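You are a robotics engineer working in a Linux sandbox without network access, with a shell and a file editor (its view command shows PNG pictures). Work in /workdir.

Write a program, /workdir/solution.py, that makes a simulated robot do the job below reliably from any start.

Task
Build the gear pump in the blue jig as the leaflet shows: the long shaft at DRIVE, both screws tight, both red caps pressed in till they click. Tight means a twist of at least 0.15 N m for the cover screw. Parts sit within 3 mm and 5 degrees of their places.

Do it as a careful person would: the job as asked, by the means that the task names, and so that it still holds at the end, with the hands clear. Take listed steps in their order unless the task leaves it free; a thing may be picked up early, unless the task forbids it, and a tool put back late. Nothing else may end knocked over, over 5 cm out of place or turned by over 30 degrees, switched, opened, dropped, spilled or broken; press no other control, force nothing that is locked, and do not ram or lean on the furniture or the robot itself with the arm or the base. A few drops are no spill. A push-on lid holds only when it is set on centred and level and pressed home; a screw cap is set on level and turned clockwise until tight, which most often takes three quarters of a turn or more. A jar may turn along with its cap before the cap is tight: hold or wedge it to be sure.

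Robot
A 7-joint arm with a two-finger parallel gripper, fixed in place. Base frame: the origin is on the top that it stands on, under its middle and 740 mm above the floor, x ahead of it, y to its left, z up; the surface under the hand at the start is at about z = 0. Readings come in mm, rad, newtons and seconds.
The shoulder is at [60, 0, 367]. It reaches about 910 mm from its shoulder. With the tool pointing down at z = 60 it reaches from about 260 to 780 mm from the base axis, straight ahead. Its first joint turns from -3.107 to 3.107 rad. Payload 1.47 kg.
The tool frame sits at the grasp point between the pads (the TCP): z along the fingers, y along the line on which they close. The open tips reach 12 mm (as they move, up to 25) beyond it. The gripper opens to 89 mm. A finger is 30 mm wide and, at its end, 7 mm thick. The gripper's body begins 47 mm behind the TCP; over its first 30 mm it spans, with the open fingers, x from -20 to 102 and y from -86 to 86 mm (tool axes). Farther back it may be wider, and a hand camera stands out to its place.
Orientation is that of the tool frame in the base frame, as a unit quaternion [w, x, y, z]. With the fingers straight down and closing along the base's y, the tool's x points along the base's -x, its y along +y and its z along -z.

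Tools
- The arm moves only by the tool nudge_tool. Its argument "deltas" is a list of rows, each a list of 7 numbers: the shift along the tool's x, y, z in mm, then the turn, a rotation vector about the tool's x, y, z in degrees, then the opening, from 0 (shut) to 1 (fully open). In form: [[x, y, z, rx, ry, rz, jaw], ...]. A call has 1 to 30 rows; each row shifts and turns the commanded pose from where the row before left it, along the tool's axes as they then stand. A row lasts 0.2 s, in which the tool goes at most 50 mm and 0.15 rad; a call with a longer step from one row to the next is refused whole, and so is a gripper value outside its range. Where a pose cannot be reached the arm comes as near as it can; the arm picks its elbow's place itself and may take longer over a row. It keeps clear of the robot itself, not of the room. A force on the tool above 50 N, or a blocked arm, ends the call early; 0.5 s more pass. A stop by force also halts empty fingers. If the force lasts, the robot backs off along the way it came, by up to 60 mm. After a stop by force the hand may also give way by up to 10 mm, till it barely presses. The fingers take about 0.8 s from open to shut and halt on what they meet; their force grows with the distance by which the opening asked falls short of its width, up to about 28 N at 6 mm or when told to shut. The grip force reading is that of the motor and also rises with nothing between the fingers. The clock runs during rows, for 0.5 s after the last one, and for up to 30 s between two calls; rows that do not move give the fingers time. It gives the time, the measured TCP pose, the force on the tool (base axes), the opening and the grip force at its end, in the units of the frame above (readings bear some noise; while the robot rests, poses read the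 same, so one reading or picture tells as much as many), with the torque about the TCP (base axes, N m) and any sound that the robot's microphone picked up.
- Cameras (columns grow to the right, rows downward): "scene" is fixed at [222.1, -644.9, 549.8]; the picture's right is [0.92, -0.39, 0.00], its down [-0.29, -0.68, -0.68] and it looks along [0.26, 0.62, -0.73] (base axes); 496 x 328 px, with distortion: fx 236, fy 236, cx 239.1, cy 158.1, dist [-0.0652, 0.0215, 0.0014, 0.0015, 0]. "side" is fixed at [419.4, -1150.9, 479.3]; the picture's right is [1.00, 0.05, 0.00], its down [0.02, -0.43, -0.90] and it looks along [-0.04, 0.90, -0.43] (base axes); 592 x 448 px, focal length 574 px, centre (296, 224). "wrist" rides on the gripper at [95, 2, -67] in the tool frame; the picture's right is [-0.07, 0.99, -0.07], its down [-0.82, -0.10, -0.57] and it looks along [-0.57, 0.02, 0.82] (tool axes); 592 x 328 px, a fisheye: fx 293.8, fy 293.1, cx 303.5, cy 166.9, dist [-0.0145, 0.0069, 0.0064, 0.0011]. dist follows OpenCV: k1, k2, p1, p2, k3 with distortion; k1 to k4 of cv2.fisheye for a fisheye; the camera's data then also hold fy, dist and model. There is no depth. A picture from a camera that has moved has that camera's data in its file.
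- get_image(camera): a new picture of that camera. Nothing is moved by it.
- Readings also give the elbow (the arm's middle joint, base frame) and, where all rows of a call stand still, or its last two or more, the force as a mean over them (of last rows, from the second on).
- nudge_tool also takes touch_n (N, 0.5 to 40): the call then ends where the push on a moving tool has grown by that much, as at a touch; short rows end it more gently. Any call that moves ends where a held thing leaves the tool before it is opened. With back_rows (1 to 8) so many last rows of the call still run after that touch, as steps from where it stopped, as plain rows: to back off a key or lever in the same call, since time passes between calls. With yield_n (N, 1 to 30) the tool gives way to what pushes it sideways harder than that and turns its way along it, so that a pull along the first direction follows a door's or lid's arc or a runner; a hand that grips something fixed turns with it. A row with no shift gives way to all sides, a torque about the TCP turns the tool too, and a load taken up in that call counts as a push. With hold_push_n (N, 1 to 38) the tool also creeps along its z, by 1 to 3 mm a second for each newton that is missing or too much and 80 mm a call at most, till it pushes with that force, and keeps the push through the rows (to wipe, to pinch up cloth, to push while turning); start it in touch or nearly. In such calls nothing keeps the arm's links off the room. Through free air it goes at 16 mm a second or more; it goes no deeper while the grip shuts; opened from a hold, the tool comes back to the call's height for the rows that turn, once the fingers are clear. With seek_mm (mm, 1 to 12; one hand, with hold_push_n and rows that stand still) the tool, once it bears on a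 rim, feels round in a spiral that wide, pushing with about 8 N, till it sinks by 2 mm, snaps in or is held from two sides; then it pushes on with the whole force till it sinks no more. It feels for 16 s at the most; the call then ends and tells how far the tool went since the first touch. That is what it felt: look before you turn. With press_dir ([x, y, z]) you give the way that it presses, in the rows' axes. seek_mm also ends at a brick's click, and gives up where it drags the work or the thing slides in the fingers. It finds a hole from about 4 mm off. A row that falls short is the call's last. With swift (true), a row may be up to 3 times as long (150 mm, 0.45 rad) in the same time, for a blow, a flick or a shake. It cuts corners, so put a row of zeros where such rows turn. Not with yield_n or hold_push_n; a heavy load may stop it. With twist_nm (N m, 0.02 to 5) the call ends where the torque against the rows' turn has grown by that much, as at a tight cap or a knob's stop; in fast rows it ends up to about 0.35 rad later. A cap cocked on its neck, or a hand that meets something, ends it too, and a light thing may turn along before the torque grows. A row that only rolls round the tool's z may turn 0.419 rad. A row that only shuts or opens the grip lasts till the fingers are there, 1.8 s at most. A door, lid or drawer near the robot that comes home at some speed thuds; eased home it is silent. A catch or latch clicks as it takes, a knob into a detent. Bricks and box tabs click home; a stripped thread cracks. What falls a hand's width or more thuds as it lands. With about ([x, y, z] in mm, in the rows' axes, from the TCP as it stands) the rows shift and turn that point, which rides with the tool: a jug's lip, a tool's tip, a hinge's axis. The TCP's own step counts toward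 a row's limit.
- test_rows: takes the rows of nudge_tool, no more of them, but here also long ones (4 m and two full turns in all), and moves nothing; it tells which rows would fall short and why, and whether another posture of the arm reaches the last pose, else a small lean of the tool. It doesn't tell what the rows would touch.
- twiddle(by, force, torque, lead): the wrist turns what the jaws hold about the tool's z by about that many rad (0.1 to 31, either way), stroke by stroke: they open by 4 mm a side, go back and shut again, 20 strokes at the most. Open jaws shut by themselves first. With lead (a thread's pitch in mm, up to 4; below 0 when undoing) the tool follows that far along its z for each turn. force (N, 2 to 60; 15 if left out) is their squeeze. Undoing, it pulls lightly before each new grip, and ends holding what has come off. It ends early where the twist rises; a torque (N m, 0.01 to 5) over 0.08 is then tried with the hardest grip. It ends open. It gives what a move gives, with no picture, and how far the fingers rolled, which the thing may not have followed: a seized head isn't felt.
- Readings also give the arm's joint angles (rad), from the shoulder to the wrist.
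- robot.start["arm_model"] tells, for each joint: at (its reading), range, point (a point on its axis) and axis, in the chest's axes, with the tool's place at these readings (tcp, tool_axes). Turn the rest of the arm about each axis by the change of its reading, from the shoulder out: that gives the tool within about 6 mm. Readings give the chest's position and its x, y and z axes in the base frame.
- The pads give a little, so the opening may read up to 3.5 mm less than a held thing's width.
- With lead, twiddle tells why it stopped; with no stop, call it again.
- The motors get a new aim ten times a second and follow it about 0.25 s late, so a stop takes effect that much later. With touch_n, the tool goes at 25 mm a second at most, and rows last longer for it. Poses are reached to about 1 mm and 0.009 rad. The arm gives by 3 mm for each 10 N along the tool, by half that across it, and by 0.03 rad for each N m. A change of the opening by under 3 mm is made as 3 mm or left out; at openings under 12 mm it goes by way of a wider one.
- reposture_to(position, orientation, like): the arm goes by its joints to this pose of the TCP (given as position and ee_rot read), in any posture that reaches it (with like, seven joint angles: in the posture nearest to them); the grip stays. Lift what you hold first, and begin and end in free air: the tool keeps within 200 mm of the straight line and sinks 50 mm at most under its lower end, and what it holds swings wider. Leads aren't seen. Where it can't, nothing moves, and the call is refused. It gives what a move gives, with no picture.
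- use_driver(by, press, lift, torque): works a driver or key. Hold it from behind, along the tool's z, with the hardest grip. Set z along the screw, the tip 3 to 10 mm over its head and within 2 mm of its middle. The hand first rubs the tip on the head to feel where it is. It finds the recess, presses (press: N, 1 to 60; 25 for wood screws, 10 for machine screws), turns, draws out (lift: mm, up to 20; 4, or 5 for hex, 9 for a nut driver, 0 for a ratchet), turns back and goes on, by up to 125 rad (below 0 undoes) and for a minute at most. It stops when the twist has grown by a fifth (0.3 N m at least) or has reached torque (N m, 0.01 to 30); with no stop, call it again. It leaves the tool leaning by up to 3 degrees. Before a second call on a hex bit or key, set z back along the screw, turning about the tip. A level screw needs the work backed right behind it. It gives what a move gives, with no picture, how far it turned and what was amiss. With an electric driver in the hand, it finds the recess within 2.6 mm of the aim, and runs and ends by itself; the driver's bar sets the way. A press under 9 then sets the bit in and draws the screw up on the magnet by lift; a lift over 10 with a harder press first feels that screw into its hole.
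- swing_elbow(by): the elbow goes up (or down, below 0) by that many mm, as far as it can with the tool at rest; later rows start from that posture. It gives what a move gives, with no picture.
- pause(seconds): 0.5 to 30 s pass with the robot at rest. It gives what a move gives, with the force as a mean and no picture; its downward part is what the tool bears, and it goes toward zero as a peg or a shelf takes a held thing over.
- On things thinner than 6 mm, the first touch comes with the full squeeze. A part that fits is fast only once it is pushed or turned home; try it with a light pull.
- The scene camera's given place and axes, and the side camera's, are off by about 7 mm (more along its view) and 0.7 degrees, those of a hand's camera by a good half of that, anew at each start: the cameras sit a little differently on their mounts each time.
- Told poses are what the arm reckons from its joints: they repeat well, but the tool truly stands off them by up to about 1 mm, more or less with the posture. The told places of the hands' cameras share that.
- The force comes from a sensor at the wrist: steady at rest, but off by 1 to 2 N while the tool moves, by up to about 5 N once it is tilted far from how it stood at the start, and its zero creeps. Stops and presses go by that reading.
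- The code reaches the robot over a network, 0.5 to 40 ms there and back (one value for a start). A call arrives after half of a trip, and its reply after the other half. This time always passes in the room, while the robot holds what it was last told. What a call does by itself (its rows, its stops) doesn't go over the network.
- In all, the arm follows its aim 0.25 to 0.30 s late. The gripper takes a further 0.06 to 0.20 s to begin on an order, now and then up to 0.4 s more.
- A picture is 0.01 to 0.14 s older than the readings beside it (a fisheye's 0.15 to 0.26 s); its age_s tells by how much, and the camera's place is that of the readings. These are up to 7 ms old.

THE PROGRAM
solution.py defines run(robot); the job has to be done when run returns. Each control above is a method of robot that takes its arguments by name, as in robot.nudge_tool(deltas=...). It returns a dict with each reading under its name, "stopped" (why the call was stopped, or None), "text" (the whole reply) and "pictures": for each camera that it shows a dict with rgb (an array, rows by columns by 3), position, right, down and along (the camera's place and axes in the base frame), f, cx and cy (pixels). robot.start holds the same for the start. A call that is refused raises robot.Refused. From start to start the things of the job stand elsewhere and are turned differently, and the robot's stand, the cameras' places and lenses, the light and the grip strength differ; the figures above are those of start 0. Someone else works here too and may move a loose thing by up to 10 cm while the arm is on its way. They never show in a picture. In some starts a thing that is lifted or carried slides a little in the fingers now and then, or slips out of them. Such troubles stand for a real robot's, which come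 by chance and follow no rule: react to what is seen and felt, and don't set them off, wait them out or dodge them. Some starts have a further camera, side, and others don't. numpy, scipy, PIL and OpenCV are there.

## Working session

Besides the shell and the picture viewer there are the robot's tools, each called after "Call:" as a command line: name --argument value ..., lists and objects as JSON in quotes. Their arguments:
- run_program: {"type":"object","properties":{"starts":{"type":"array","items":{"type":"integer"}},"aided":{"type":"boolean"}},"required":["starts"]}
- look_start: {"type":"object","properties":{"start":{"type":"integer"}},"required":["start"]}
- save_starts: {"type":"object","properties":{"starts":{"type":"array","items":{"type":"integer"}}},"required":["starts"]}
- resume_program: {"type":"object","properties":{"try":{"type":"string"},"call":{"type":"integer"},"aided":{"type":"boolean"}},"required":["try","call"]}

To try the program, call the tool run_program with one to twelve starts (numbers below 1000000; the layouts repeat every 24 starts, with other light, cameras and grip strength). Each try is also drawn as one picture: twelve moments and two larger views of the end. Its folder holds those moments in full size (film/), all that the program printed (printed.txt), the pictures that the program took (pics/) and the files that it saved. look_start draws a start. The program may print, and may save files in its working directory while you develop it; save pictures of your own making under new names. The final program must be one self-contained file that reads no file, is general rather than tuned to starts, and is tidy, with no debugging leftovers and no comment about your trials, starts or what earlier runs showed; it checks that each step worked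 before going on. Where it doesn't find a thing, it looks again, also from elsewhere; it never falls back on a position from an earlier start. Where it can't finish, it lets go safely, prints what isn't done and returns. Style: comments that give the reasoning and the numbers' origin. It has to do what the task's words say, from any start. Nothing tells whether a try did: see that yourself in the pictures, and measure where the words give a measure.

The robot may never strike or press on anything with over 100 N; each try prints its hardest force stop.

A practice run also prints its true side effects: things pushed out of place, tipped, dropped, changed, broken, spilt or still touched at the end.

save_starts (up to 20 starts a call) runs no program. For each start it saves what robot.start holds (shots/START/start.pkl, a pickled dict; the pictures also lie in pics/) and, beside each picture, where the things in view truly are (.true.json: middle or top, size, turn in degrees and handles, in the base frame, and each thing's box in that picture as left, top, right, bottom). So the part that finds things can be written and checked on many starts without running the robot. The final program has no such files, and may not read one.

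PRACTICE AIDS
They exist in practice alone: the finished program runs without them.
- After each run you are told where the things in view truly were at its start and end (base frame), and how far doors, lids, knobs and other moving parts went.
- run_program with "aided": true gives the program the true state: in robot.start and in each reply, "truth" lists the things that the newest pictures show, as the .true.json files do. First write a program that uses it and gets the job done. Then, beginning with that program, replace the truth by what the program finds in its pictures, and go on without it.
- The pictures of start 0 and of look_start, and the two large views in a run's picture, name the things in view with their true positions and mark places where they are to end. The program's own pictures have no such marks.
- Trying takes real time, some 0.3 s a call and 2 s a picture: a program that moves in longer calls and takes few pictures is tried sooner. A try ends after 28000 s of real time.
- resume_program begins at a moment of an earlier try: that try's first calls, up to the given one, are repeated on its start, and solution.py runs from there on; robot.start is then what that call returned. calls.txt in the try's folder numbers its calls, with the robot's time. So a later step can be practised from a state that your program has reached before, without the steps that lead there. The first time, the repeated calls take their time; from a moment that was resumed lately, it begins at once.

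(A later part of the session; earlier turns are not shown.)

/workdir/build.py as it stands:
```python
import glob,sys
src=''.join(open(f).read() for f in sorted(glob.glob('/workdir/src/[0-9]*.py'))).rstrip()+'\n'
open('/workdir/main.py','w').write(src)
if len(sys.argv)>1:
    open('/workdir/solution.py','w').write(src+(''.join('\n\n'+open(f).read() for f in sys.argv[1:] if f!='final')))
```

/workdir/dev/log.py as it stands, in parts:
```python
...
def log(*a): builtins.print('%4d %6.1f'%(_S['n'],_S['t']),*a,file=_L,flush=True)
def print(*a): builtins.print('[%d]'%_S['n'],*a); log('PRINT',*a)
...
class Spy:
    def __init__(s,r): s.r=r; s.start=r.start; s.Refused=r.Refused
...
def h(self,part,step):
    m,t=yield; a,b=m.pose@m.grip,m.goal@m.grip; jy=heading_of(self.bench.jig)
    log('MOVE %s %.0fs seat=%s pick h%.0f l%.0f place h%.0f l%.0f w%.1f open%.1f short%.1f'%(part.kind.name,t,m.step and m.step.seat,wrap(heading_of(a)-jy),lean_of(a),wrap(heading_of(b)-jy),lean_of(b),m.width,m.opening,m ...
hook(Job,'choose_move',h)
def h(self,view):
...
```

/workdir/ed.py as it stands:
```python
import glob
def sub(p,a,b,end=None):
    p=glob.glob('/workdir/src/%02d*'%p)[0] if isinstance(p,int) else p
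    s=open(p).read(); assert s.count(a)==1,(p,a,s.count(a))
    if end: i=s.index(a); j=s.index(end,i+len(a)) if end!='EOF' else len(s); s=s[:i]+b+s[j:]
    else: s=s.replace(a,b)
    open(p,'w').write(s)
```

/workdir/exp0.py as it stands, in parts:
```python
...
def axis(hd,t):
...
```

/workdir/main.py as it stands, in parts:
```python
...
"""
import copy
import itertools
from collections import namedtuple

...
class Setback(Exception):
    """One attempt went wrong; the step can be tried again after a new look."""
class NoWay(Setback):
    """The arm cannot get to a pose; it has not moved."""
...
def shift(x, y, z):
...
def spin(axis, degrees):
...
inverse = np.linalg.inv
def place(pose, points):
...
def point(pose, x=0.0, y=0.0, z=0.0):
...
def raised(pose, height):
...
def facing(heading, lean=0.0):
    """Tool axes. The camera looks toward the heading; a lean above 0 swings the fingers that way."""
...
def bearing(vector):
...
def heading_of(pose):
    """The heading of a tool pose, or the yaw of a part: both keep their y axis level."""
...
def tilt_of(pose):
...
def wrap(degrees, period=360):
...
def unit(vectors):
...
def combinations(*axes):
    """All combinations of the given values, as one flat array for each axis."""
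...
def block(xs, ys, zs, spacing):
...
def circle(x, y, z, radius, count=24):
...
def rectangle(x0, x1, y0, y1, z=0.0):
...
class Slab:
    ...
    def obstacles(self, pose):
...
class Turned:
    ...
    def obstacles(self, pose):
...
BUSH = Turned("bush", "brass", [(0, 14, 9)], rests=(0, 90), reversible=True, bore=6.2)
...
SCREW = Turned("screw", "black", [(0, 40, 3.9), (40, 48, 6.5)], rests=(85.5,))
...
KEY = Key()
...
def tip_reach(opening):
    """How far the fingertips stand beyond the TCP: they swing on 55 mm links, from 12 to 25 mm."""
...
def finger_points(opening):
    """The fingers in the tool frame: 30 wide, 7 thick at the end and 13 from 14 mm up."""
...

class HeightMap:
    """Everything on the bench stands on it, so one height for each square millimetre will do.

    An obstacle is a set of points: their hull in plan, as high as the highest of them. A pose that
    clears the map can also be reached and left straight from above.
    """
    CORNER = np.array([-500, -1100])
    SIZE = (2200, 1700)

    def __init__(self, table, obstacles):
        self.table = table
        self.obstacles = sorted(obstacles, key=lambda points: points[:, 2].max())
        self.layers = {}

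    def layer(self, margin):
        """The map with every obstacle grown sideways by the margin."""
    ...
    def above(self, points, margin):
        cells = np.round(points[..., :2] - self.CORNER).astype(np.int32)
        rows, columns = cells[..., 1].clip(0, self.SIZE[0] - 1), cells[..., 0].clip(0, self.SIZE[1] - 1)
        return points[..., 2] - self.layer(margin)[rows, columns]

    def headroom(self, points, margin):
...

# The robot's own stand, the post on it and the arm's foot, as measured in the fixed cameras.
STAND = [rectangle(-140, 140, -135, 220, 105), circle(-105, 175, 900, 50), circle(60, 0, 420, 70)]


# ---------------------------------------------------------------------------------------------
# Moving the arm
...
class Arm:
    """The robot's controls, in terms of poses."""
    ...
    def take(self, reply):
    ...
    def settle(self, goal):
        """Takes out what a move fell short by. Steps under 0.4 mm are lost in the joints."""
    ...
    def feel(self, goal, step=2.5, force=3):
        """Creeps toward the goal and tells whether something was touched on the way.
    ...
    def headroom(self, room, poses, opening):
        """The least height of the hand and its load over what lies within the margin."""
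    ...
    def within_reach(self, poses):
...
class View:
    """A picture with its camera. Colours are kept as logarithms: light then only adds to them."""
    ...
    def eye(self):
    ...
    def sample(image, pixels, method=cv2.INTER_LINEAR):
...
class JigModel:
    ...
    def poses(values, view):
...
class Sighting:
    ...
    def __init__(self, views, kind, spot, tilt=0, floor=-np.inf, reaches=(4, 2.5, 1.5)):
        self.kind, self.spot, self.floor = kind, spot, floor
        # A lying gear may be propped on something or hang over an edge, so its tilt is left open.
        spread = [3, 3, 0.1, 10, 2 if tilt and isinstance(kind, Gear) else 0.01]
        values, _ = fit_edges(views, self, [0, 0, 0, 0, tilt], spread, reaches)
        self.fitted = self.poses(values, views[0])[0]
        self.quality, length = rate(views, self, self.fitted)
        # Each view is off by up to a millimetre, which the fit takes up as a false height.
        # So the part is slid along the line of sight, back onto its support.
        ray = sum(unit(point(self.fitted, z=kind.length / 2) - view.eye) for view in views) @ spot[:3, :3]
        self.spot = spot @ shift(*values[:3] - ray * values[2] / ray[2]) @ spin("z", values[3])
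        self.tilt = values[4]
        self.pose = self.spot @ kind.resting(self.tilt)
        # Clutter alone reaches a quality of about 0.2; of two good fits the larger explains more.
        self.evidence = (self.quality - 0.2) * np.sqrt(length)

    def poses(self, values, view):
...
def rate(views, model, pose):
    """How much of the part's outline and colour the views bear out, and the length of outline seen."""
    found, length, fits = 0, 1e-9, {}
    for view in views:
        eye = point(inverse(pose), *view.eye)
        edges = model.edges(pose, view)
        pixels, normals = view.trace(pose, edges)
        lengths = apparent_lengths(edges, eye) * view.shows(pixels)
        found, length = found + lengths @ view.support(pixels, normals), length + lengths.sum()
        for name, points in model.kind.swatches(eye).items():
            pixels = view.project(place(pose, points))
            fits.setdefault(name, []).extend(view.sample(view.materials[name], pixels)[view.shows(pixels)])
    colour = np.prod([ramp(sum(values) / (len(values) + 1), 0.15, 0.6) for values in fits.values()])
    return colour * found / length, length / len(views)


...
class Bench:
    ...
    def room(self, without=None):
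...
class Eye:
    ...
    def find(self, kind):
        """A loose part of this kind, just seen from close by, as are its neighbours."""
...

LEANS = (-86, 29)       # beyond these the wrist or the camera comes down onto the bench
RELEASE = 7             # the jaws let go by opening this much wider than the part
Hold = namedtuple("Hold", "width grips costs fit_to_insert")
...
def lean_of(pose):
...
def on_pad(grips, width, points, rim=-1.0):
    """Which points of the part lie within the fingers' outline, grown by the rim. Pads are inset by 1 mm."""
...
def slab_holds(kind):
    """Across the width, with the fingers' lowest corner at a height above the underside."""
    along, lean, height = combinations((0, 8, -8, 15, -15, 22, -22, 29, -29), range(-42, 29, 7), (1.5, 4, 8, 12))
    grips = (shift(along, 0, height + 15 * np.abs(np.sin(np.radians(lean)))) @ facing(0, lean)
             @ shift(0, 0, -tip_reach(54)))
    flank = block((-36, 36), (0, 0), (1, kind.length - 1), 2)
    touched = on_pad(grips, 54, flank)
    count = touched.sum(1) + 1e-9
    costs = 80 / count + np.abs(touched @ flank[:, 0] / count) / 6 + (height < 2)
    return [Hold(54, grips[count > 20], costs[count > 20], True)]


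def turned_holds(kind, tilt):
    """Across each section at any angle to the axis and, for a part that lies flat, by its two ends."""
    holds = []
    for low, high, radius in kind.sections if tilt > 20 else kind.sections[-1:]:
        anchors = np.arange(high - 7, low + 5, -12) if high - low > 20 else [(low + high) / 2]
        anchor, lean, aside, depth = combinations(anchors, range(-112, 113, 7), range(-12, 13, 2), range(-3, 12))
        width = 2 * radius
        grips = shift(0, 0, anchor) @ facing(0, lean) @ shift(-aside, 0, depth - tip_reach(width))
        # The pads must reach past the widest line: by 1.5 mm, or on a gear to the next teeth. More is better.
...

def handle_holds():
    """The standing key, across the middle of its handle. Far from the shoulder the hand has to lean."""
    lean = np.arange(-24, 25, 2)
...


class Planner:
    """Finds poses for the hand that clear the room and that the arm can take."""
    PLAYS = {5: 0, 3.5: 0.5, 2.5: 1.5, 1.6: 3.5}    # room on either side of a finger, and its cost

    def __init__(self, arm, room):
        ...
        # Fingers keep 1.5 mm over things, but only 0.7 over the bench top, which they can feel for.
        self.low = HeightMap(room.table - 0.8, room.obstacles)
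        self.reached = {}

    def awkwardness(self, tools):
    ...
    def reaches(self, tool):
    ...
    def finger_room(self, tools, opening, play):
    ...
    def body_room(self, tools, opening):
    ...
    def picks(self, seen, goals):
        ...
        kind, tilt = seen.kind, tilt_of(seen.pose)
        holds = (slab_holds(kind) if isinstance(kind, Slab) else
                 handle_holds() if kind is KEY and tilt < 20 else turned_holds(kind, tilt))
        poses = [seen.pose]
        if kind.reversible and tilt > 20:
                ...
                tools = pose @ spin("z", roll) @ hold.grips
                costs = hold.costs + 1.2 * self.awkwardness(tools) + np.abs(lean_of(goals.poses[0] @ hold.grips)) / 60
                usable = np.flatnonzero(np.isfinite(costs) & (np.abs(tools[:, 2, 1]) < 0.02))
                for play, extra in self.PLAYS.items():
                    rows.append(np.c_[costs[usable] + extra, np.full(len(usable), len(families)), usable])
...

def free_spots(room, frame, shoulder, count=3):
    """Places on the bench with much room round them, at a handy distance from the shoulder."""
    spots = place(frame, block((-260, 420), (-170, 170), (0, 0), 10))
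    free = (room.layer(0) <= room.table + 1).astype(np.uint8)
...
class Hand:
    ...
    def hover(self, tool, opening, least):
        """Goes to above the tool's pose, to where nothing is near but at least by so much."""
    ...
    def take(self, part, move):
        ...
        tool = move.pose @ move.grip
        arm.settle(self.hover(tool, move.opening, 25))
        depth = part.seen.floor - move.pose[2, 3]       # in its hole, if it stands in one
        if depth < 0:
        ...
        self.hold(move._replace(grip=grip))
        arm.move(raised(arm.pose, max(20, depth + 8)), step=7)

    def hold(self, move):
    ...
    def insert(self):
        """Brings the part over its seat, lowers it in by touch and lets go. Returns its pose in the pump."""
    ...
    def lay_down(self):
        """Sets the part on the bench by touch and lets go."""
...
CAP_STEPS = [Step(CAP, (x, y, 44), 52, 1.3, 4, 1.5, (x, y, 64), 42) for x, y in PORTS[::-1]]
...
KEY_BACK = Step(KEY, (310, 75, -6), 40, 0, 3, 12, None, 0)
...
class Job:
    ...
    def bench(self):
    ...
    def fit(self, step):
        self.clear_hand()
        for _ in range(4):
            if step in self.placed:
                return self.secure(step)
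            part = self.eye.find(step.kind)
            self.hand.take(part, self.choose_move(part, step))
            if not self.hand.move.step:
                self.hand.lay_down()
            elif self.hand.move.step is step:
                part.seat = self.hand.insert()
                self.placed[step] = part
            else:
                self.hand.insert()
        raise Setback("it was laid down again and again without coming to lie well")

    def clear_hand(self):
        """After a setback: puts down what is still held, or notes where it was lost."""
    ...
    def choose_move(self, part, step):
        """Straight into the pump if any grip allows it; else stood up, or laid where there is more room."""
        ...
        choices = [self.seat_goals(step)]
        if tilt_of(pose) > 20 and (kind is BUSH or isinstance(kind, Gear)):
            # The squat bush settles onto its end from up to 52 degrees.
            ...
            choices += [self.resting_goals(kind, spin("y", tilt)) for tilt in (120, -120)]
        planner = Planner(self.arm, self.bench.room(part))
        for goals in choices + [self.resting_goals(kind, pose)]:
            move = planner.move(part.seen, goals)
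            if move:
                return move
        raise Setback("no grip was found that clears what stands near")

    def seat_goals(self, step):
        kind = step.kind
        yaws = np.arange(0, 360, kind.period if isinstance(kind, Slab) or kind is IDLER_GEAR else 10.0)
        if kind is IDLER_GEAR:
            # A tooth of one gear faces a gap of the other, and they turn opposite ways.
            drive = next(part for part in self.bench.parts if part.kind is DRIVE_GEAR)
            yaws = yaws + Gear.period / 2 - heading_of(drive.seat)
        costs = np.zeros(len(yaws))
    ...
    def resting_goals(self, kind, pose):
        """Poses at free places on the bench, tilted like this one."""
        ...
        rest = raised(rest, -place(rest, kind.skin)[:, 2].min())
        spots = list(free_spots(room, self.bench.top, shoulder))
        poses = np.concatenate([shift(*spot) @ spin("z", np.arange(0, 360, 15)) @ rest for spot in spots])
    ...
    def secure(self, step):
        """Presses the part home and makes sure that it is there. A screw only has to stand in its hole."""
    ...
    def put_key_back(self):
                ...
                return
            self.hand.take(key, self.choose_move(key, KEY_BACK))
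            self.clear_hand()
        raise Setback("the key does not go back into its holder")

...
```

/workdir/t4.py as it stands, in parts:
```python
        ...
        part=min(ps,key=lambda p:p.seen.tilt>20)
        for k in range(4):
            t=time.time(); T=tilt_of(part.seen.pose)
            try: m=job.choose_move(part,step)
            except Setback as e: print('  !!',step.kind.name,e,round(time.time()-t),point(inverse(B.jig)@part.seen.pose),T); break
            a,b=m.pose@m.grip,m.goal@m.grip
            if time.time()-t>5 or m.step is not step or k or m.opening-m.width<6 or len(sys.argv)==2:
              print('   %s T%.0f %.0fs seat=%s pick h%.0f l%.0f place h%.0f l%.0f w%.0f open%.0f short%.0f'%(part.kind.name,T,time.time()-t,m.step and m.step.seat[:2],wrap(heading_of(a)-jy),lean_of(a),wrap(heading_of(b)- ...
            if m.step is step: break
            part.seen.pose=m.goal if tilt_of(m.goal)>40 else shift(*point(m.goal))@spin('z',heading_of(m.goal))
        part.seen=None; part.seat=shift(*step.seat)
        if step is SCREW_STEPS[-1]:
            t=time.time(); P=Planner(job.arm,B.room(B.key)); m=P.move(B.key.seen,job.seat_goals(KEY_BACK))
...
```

```bash
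cd /workdir && python3 - <<'E'
from ed import sub
sub(1,'import copy\n','import copy\nimport functools\n')
sub(3,'''class HeightMap:
''','''# The robot's own stand, as measured in pictures: a plate that overhangs its round foot from 70 mm
# up, a post on it and the arm's first link.
STAND_PLATE = rectangle(-140, 139, -131, 220, 102)
STAND = [STAND_PLATE, circle(0, 0, 103, 120), circle(-105, 175, 900, 50), circle(60, 0, 420, 70)]


class HeightMap:
''')
sub(3,'''# The robot's own stand, the post on it and the arm's foot, as measured in the fixed cameras.
STAND = [rectangle(-140, 140, -135, 220, 105), circle(-105, 175, 900, 50), circle(60, 0, 420, 70)]


''','')
sub(3,'''    clears the map can also be reached and left straight from above.
''','''    clears the map can also be reached and left straight from above, unless a height is given below
    which things may go in under the stand's plate.
''')
sub(3,'''    def __init__(self, table, obstacles):
        self.table = table
''','''    def __init__(self, table, obstacles, under=-np.inf):
        self.table, self.under = table, under
''')
sub(3,'''        return points[..., 2] - self.layer(margin)[rows, columns]
''','''        heights = self.layer(margin)[rows, columns]
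        sheltered = (heights == STAND_PLATE[0, 2]) & (points[..., 2] < self.under)
        return points[..., 2] - np.where(sheltered, self.table, heights)
''')
sub(8,'LEANS = (-86, 29) ','LEANS = (-92, 38) ')
sub(8,'range(-42, 29, 7), (1.5, 4, 8, 12))','range(-49, 36, 7), (1.5, 4, 8, 12))')
sub(8,'def turned_holds(kind, tilt):','''@functools.lru_cache
def flank_holds(kind, lying):
    """Across a round section, at any angle to the axis. A standing part is taken by its top section."""
    holds = []
    for low, high, radius in kind.sections[:1] if kind is KEY else kind.sections if lying else kind.sections[-1:]:
        anchors = np.arange(high - 7, low + 5, -12) if high - low > 20 else [(low + high) / 2]
        widest = 154 if lying else 49
        anchor, lean, aside, depth = combinations(anchors, range(-widest, widest + 1, 7), range(-12, 13, 2), range(-3, 12))
        width = 2 * radius
        grips = shift(0, 0, anchor) @ facing(0, lean) @ shift(-aside, 0, depth - tip_reach(width))
        # The pads must reach past the widest line: by 1.5 mm, or on a gear to the next teeth. More is better.
        line = block((0, 0), (0, 0), (low + 0.7, high - 0.7), 0.5)
        covered = np.array([on_pad(grips, width, line + [past, 0, 0]) & on_pad(grips, width, line - [past, 0, 0])
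                            for past in (5 if radius > 12 else 1.5) + np.arange(4)])
        touched, contact = covered[0], covered.mean((0, 2)) * (high - low - 1.4) + 1e-9
        good = touched.mean(1) * (high - low - 1.4) > 4.4
        for start, end, wider in kind.sections[kind.sections[:, 2] > radius]:
            out = np.sqrt(wider ** 2 - radius ** 2)
            good &= ~on_pad(grips, width, block((-out, out), (0, 0), (start, end), 3), 1 + wider / 6).any(1)
        good &= (place(inverse(grips), kind.skin)[..., 2] > -35).all(1)     # clear of the gripper's body
        off_centre = np.abs((place(inverse(grips), line)[..., 0] * touched).sum(1)) / (touched.sum(1) + 1e-9)
        holds.append(Hold(width, grips[good], (14 / contact + off_centre / 10)[good], high == kind.length or kind is KEY))
    return holds


def end_holds(kind, tilt):
    """A part that lies flat, by its two ends. The pads must come down to within a millimetre of its axis."""
    lean, aside, depth = combinations(range(-63, 36, 7), range(-13, 14), range(10))
    level = shift(0, 0, kind.length / 2) @ spin("y", -tilt)
    grips = level @ facing([[90], [-90]], lean) @ shift(-aside, 0, depth - tip_reach(kind.length))
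    good = on_pad(grips, kind.length, level[:3, 2] + [[0, 0, 0], [0, 0, kind.length]]).all(-1)
    costs = 2 + 3 / (depth + 0.5) + 4 / (15 - np.abs(aside))
    return [Hold(kind.length, grips[good], np.tile(costs, (2, 1))[good], False)]


''','def handle_holds')
sub(8,'''class Planner:''','''def holds_for(kind, tilt):
    if isinstance(kind, Slab):
        return slab_holds(kind)
    if kind is KEY:
        return flank_holds(kind, True) if tilt > 20 else handle_holds()
    return flank_holds(kind, tilt > 20) + (end_holds(kind, tilt) if abs(tilt - 90) < 8 else [])


class Planner:''')
sub(8,'''        holds = (slab_holds(kind) if isinstance(kind, Slab) else
                 handle_holds() if kind is KEY and tilt < 20 else turned_holds(kind, tilt))
''','''        holds = holds_for(kind, tilt)
''')
sub(8,'''HeightMap(room.table - 0.8, room.obstacles)''','''HeightMap(room.table - 0.8, room.obstacles, under=38)''')
sub(8,'''                costs = hold.costs + 1.2 * self.awkwardness(tools) + np.abs(lean_of(goals.poses[0] @ hold.grips)) / 60
                usable = np.flatnonzero(np.isfinite(costs) & (np.abs(tools[:, 2, 1]) < 0.02))
''','''                lean = lean_of(goals.poses[0] @ spin("z", roll) @ hold.grips)
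                costs = hold.costs + 1.2 * self.awkwardness(tools) + np.abs(lean) / 60
                usable = np.isfinite(costs) & (np.abs(tools[:, 2, 1]) < 0.02) & (lean > LEANS[0]) & (lean < LEANS[1])
                tips = rectangle(-15, 15, -hold.width / 2 - 8, hold.width / 2 + 8, tip_reach(hold.width))
                usable = np.flatnonzero(usable & (self.low.headroom(place(tools, tips), 1.6) > 1.4))
''')
sub(8,'''

def free_spots(room, frame, shoulder, count=3):''','''
    def handiness(self, spots):
        """A mark for places on the bench: much room round them, at an easy distance from the shoulder."""
        free = (self.room.layer(0) <= self.room.table + 1).astype(np.uint8)
        space = View.sample(cv2.distanceTransform(free, cv2.DIST_L2, 5), spots[..., :2] - HeightMap.CORNER)
        distance = np.linalg.norm(spots[..., :2] - self.arm.chain.shoulder[:2], axis=-1)
        return np.minimum(space, 75) - np.maximum(0, np.abs(distance - 430) - 70) / 4

    def free_spots(self, frame, count=3):
        """The handiest places near the jig."""
        spots = place(frame, block((-260, 420), (-170, 170), (0, 0), 10))
        merit = self.handiness(spots) - np.linalg.norm(spots - point(frame), axis=1) / 30
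        for _ in range(count):
            best = spots[merit.argmax()]
            merit[np.linalg.norm(spots - best, axis=1) < 70] = -np.inf
            yield best

    def rake(self, seen):
        """A stroke of the shut fingers' corner that shoves the part to a handier place: its first and last pose.

        In plan the part is taken as a rod that drags on its two ends, and the corner as a 14 mm disc.
        """
        kind = seen.kind
        if isinstance(kind, Slab):
            rod, radius = [[-19, 0, 0], [19, 0, 0]], 27
        else:
            rod, radius = [[0, 0, 5], [0, 0, kind.length - 5]], kind.sections[:, 2].mean()
        rod = place(seen.pose, rod) * [1, 1, 0] + [0, 0, seen.spot[2, 3] + 1.2]
        way, aside = combinations(range(0, 360, 10), np.linspace(-1, 1, 9) * (np.linalg.norm(rod[1] - rod[0]) / 2 + 2))
        run_up = np.linalg.norm(rod[1] - rod[0]) / 2 + radius + 25
        paths = place(shift(*rod.mean(0)) @ spin("z", way) @ shift(0, aside, 0), block((-run_up, 60), (0, 0), (0, 0), 3))
        rods = shoved(rod, paths, radius + 7)
        gains = (self.handiness(rods) - self.handiness(rod)).mean(-1)
        moved = np.abs(rods - rod).max((2, 3)) > 0.01
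        middles = rods[:, :, :1] + np.linspace(0, 1, 5)[:, None] * (rods[:, :, 1:] - rods[:, :, :1])
        unhindered = self.low.headroom(middles, round(radius - 2)) > 0
        crowded = Planner(self.arm, HeightMap(self.room.table, self.room.obstacles + kind.obstacles(seen.pose)))
        options = []
        for turn, lean in itertools.product(range(-90, 91, 15), (-22, -30, -40, -55, 25, 35)):
            hand = (facing(bearing(self.arm.chain.shoulder - rod[0]) + turn, lean)
                    @ shift(-15 * np.sign(lean), 0, -tip_reach(0)))
            for k in np.argsort(-(gains * np.cumprod(unhindered | ~moved, 1)).max(1))[:60]:
                tools, first = shift(*paths[k].T) @ hand, moved[k].argmax()
                clear = (self.finger_room(tools, 0, 2.5) > 0) & (self.body_room(tools, 0) > 0) & self.arm.within_reach(tools)
                landings = np.flatnonzero(crowded.finger_room(tools[:first], 0, 3.5) > 0)
                if len(landings) and clear[landings[-1]]:
                    stops = landings[-1] + np.flatnonzero(np.cumprod((clear & (unhindered[k] | ~moved[k]))[landings[-1]:]))
                    stop = stops[gains[k, stops].argmax()]
                    if gains[k, stop] > 2:
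                        options.append((3 * self.awkwardness(tools[stop]) - gains[k, stop], tools[stops[0]], tools[stop]))
        for _, start, stop in sorted(options, key=lambda option: option[0]):
            if self.reaches(start) and self.reaches(stop):
                return start, stop
        raise NoWay("the fingers can neither take the part nor shove it")


def shoved(rod, paths, reach):
    """Where a rod's two ends get to, step by step, as it keeps that far from a point on each path."""
    rods, length, history = np.tile(rod, (len(paths), 1, 1)), np.linalg.norm(rod[1] - rod[0]), []
    for fingers in np.swapaxes(paths, 0, 1):
        share = np.clip(((fingers - rods[:, 0]) * (rods[:, 1] - rods[:, 0])).sum(1) / (length ** 2 + 1e-9), 0, 1)
        weights = np.c_[1 - share, share][..., None]
        gap = (weights * rods).sum(1) - fingers
        push = unit(gap) * np.maximum(0, reach - np.linalg.norm(gap, axis=1, keepdims=True))
        rods = rods + weights / (weights ** 2).sum(1, keepdims=True) * push[:, None]
        rods = rods.mean(1, keepdims=True) + unit(rods - rods[:, ::-1]) * length / 2
        history.append(rods)
    return np.stack(history, 1)


''','EOF')
# ---- hand
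sub(9,'''        arm.settle(self.hover(tool, move.opening, 25))
        depth =''','''        way_out = self.way_out(np.vstack([place(tool, finger_points(move.opening)), place(move.pose, part.kind.skin)]))
        arm.settle(inverse(way_out) @ self.hover(way_out @ tool, move.opening, 25))
        depth =''')
sub(9,'''        arm.move(raised(arm.pose, max(20, depth + 8)), step=7)
''','''        lifted = raised(arm.pose, max(20, depth + 8))
        arm.move(lifted, way_out @ lifted, step=7)

    def way_out(self, points):
        """The level shift that brings these points well out from under the stand's plate; mostly none."""
        shifts = shift(*(np.arange(0, 100, 5)[:, None] * unit(points.mean(0) * [1, 1, 0])).T)
        return shifts[np.argmax(HeightMap(-100, STAND).headroom(place(shifts, points), 2 * Arm.MARGIN) > 0)]

    def rake(self, part, start, stop):
        """Shoves the part along the bench with the shut fingers."""
        arm = self.arm
        way_in, way_out = (self.way_out(place(tool, finger_points(0))) for tool in (start, stop))
        arm.settle(inverse(way_in) @ self.hover(way_in @ start, 0, 25))
        arm.feel(raised(start, -3.5), step=4)
        if arm.height > start[2, 3] + 1:
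            arm.move(raised(arm.pose, 20), way_in @ raised(arm.pose, 20))
            raise Setback("the fingers met something on their way down")
        arm.move(raised(arm.pose, 1.5))
        arm.feel(raised(stop, arm.height - stop[2, 3]), step=4, force=6)
        arm.move(raised(arm.pose, 20), way_out @ raised(arm.pose, 20), step=10)
        part.seen, part.where = None, part.where + 0.7 * (point(stop) - point(start))
''')
# ---- job
sub(10,'''        for _ in range(4):
            if step in self.placed:
                return self.secure(step)
            part = self.eye.find(step.kind)
            self.hand.take(part, self.choose_move(part, step))
            if not self.hand.move.step:
                self.hand.lay_down()
            elif self.hand.move.step is step:
                part.seat = self.hand.insert()
                self.placed[step] = part
            else:
                self.hand.insert()
        raise Setback("it was laid down again and again without coming to lie well")
''','''        for _ in range(6):
            if step in self.placed:
                return self.secure(step)
            self.advance(self.eye.find(step.kind), step)
        raise Setback("it was moved again and again without coming to lie well")

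    def advance(self, part, step):
        """One move that brings the part into its seat, or to where it is easier to take."""
        move = self.choose_move(part, step)
        if not move:
            return self.hand.rake(part, *Planner(self.arm, self.bench.room(part)).rake(part.seen))
        self.hand.take(part, move)
        if not move.step:
            return self.hand.lay_down()
        seat = self.hand.insert()
        if move.step is step and step is not KEY_BACK:
            part.seat, self.placed[step] = seat, part
''')
sub(10,'''        if tilt_of(pose) > 20 and (kind is BUSH''','''        planner = Planner(self.arm, self.bench.room(part))
        if tilt_of(pose) > 20 and step is CAP_STEPS[0]:
            # Level fingers may not get past the drive shaft. Stood in the other port, the cap can be taken from above.
            choices.append(self.seat_goals(CAP_STEPS[1]))
        if tilt_of(pose) > 20 and kind not in (SCREW, KEY):
            # The squat bush settles onto its end from up to 52 degrees.
            tilts = (15, -15, 32, -32) if kind is BUSH else (0,)
            choices += [self.resting_goals(kind, spin("y", tilt)) for tilt in tilts]
        if tilt_of(pose) > 160:
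            choices += [self.resting_goals(kind, spin("y", tilt)) for tilt in (120, -120)]
        choices.append(self.resting_goals(kind, pose))
        return next(filter(None, (planner.move(part.seen, goals) for goals in choices)), None)

''','    def seat_goals')
sub(10,'list(free_spots(room, self.bench.top, shoulder))','list(Planner(self.arm, room).free_spots(self.bench.top))')
sub(10,'''            self.hand.take(key, self.choose_move(key, KEY_BACK))
            self.clear_hand()
''','''            self.advance(key, KEY_BACK)
''')
# in-hand rating by outline alone
sub(5,'''    """How much of the part's outline and colour the views bear out, and the length of outline seen."""''','''    """How much of the part's outline and of its colour the views bear out, and the length of outline seen."""''')
sub(5,'return colour * found / length, length / len(views)','return found / length, colour, length / len(views)')
sub(5,'''        self.quality, length = rate(views, self, self.fitted)
''','''        outline, colour, length = rate(views, self, self.fitted)
        self.quality = outline * colour
''')
sub('dev/log.py','''    m,t=yield; a,b=''','''    m,t=yield
    if not m: log('MOVE none %.0fs'%t); return
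    a,b=''')
sub('t4.py','''            try: m=job.choose_move(part,step)
''','''            try:
                m=job.choose_move(part,step)
                if not m:
                    a,b=Planner(job.arm,B.room(part)).rake(part.seen); K=part.kind
                    rod=place(part.seen.pose,[[0,0,5],[0,0,K.length-5]])*[1,1,0]; c=[15*np.sign(lean_of(a)),0,tip_reach(0)]
                    new=shoved(rod,np.linspace(point(a,*c),point(b,*c),30)[None]*[1,1,0],K.sections[:,2].mean()+7)[0,-1]
                    print('   RAKE',K.name,'%.0fs h%.0f l%.0f'%(time.time()-t,wrap(heading_of(a)-jy),lean_of(a)),*place(inverse(B.jig),[point(a,*c),point(b,*c),*rod,*new])[:,:2].round())
                    part.seen.pose=shift(*new[0])@spin('z',bearing(new[1]-new[0])-bearing(rod[1]-rod[0]))@shift(*-rod[0])@part.seen.pose; continue
''')
sub('t4.py','range(4)','range(6)')
sub('t4.py','if time.time()-t>5 or m.step is not step or k or m.opening-m.width<6 or len(sys.argv)==2:','if time.time()-t>5 or k>2 or (k==0 and abs(lean_of(a))>27) or len(sys.argv)==2:')
E
python3 build.py; (python3 t4.py 0 1 2 3 4 5 > v/o1.txt 2>&1 & python3 t4.py 6 7 8 9 10 11 > v/o2.txt 2>&1; wait); cat v/o1.txt v/o2.txt
```

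```text
018_start13
   key h-180 l0 [240, 240] 0
018_start4
idler gear lost
   screw T86 0s seat=None pick h-144 l-56 place h156 l-56 w48 open55 short-0 [-50. 108.  -6.]
  !! screw the fingers can neither take the part nor shove it 7 [249.07  39.46  -6.11] 85.50006625262887
   key h-180 l-12 [240, 240] 0
   cap T90 0s seat=(0, 17.4) pick h168 l-62 place h-90 l28 w16 open26 short1 
019_start1
dowel lost
   RAKE screw 8s h-170 l-40 [238.  91.] [262. 131.] [234. 112.] [271. 118.] [232. 137.] [269. 145.]
   key h-180 l-4 [240, 240] 0
019_start18
   screw T86 0s seat=None pick h-146 l-35 place h-116 l-35 w48 open58 short-0 [ -21. -119.   -6.]
   key h-180 l0 [240, 240] 0
019_start2
   bush T0 5s seat=None pick h-168 l28 place h-168 l28 w18 open28 short-0 [ -0. 130. -10.]
   key h180 l-4 [240, 240] 0
019_start27
dowel lost
   cover T0 0s seat=(0, 0) pick h-11 l-28 place h0 l-28 w54 open64 short-0 
   key h-0 l6 [240, 240] 0
   cap T90 1s seat=None pick h17 l-1 place h62 l-1 w16 open26 short-0 [ 345. -111.   -2.]
   cap T90 2s seat=None pick h62 l-1 place h17 l-1 w16 open26 short-0 [ 20. 123.  -2.]
   cap T90 2s seat=None pick h17 l-1 place h62 l-1 w16 open26 short-0 [ 345. -111.   -2.]
   cap T90 3s seat=None pick h11 l-1 place h71 l-1 w16 open26 short-0 [ 343. -111.   -2.]
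   cap T90 4s seat=None pick h71 l-1 place h11 l-1 w16 open26 short-0 [ 20. 122.  -2.]
   cap T90 3s seat=None pick h11 l-1 place h71 l-1 w16 open26 short-0 [ 343. -111.   -2.]
019_start6
   key h-180 l-6 [240, 240] 0
019_start9
   RAKE screw 8s h162 l-30 [325. -65.] [340. -23.] [335. -49.] [329. -12.] [363. -33.] [340.  -2.]
   RAKE screw 7s h179 l-40 [356. -52.] [357.  -5.] [363. -33.] [340.  -2.] [382.  -6.] [350.  14.]
   RAKE screw 7s h-180 l-55 [372. -21.] [375.  -3.] [382.  -6.] [350.  14.] [388.   6.] [351.  16.]
  !! screw the fingers can neither take the part nor shove it 8 [392.38   4.86  -6.11] 85.50001918753888
   key h180 l-18 [240, 240] 0
020_start16
  !! screw the fingers can neither take the part nor shove it 7 [214.54  26.76  -6.11] 85.49941932187703
   key h-180 l-4 [240, 240] 0
020_start26
   bush T0 5s seat=None pick h-170 l28 place h-170 l28 w18 open28 short-0 [ -0. 130. -10.]
   key h-180 l-4 [240, 240] 0
020_start37
   key h-180 l0 [240, 240] 0
020_start51
   cover T0 0s seat=(0, 0) pick h-11 l-28 place h0 l-28 w54 open64 short-0 
   key h0 l6 [240, 240] 0
   cap T90 2s seat=None pick h18 l-1 place h63 l-1 w16 open26 short-0 [ 345. -101.   -2.]
   cap T90 1s seat=None pick h63 l-1 place h18 l-1 w16 open26 short-0 [ 20. 123.  -2.]
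   cap T90 2s seat=None pick h18 l-1 place h63 l-1 w16 open26 short-0 [ 345. -101.   -2.]
   cap T90 1s seat=None pick h8 l-1 place h68 l-1 w16 open26 short-0 [ 344. -101.   -2.]
   cap T90 1s seat=None pick h68 l-1 place h8 l-1 w16 open26 short-0 [ 20. 121.  -2.]
   cap T90 1s seat=None pick h8 l-1 place h68 l-1 w16 open26 short-0 [ 344. -101.   -2.]
```

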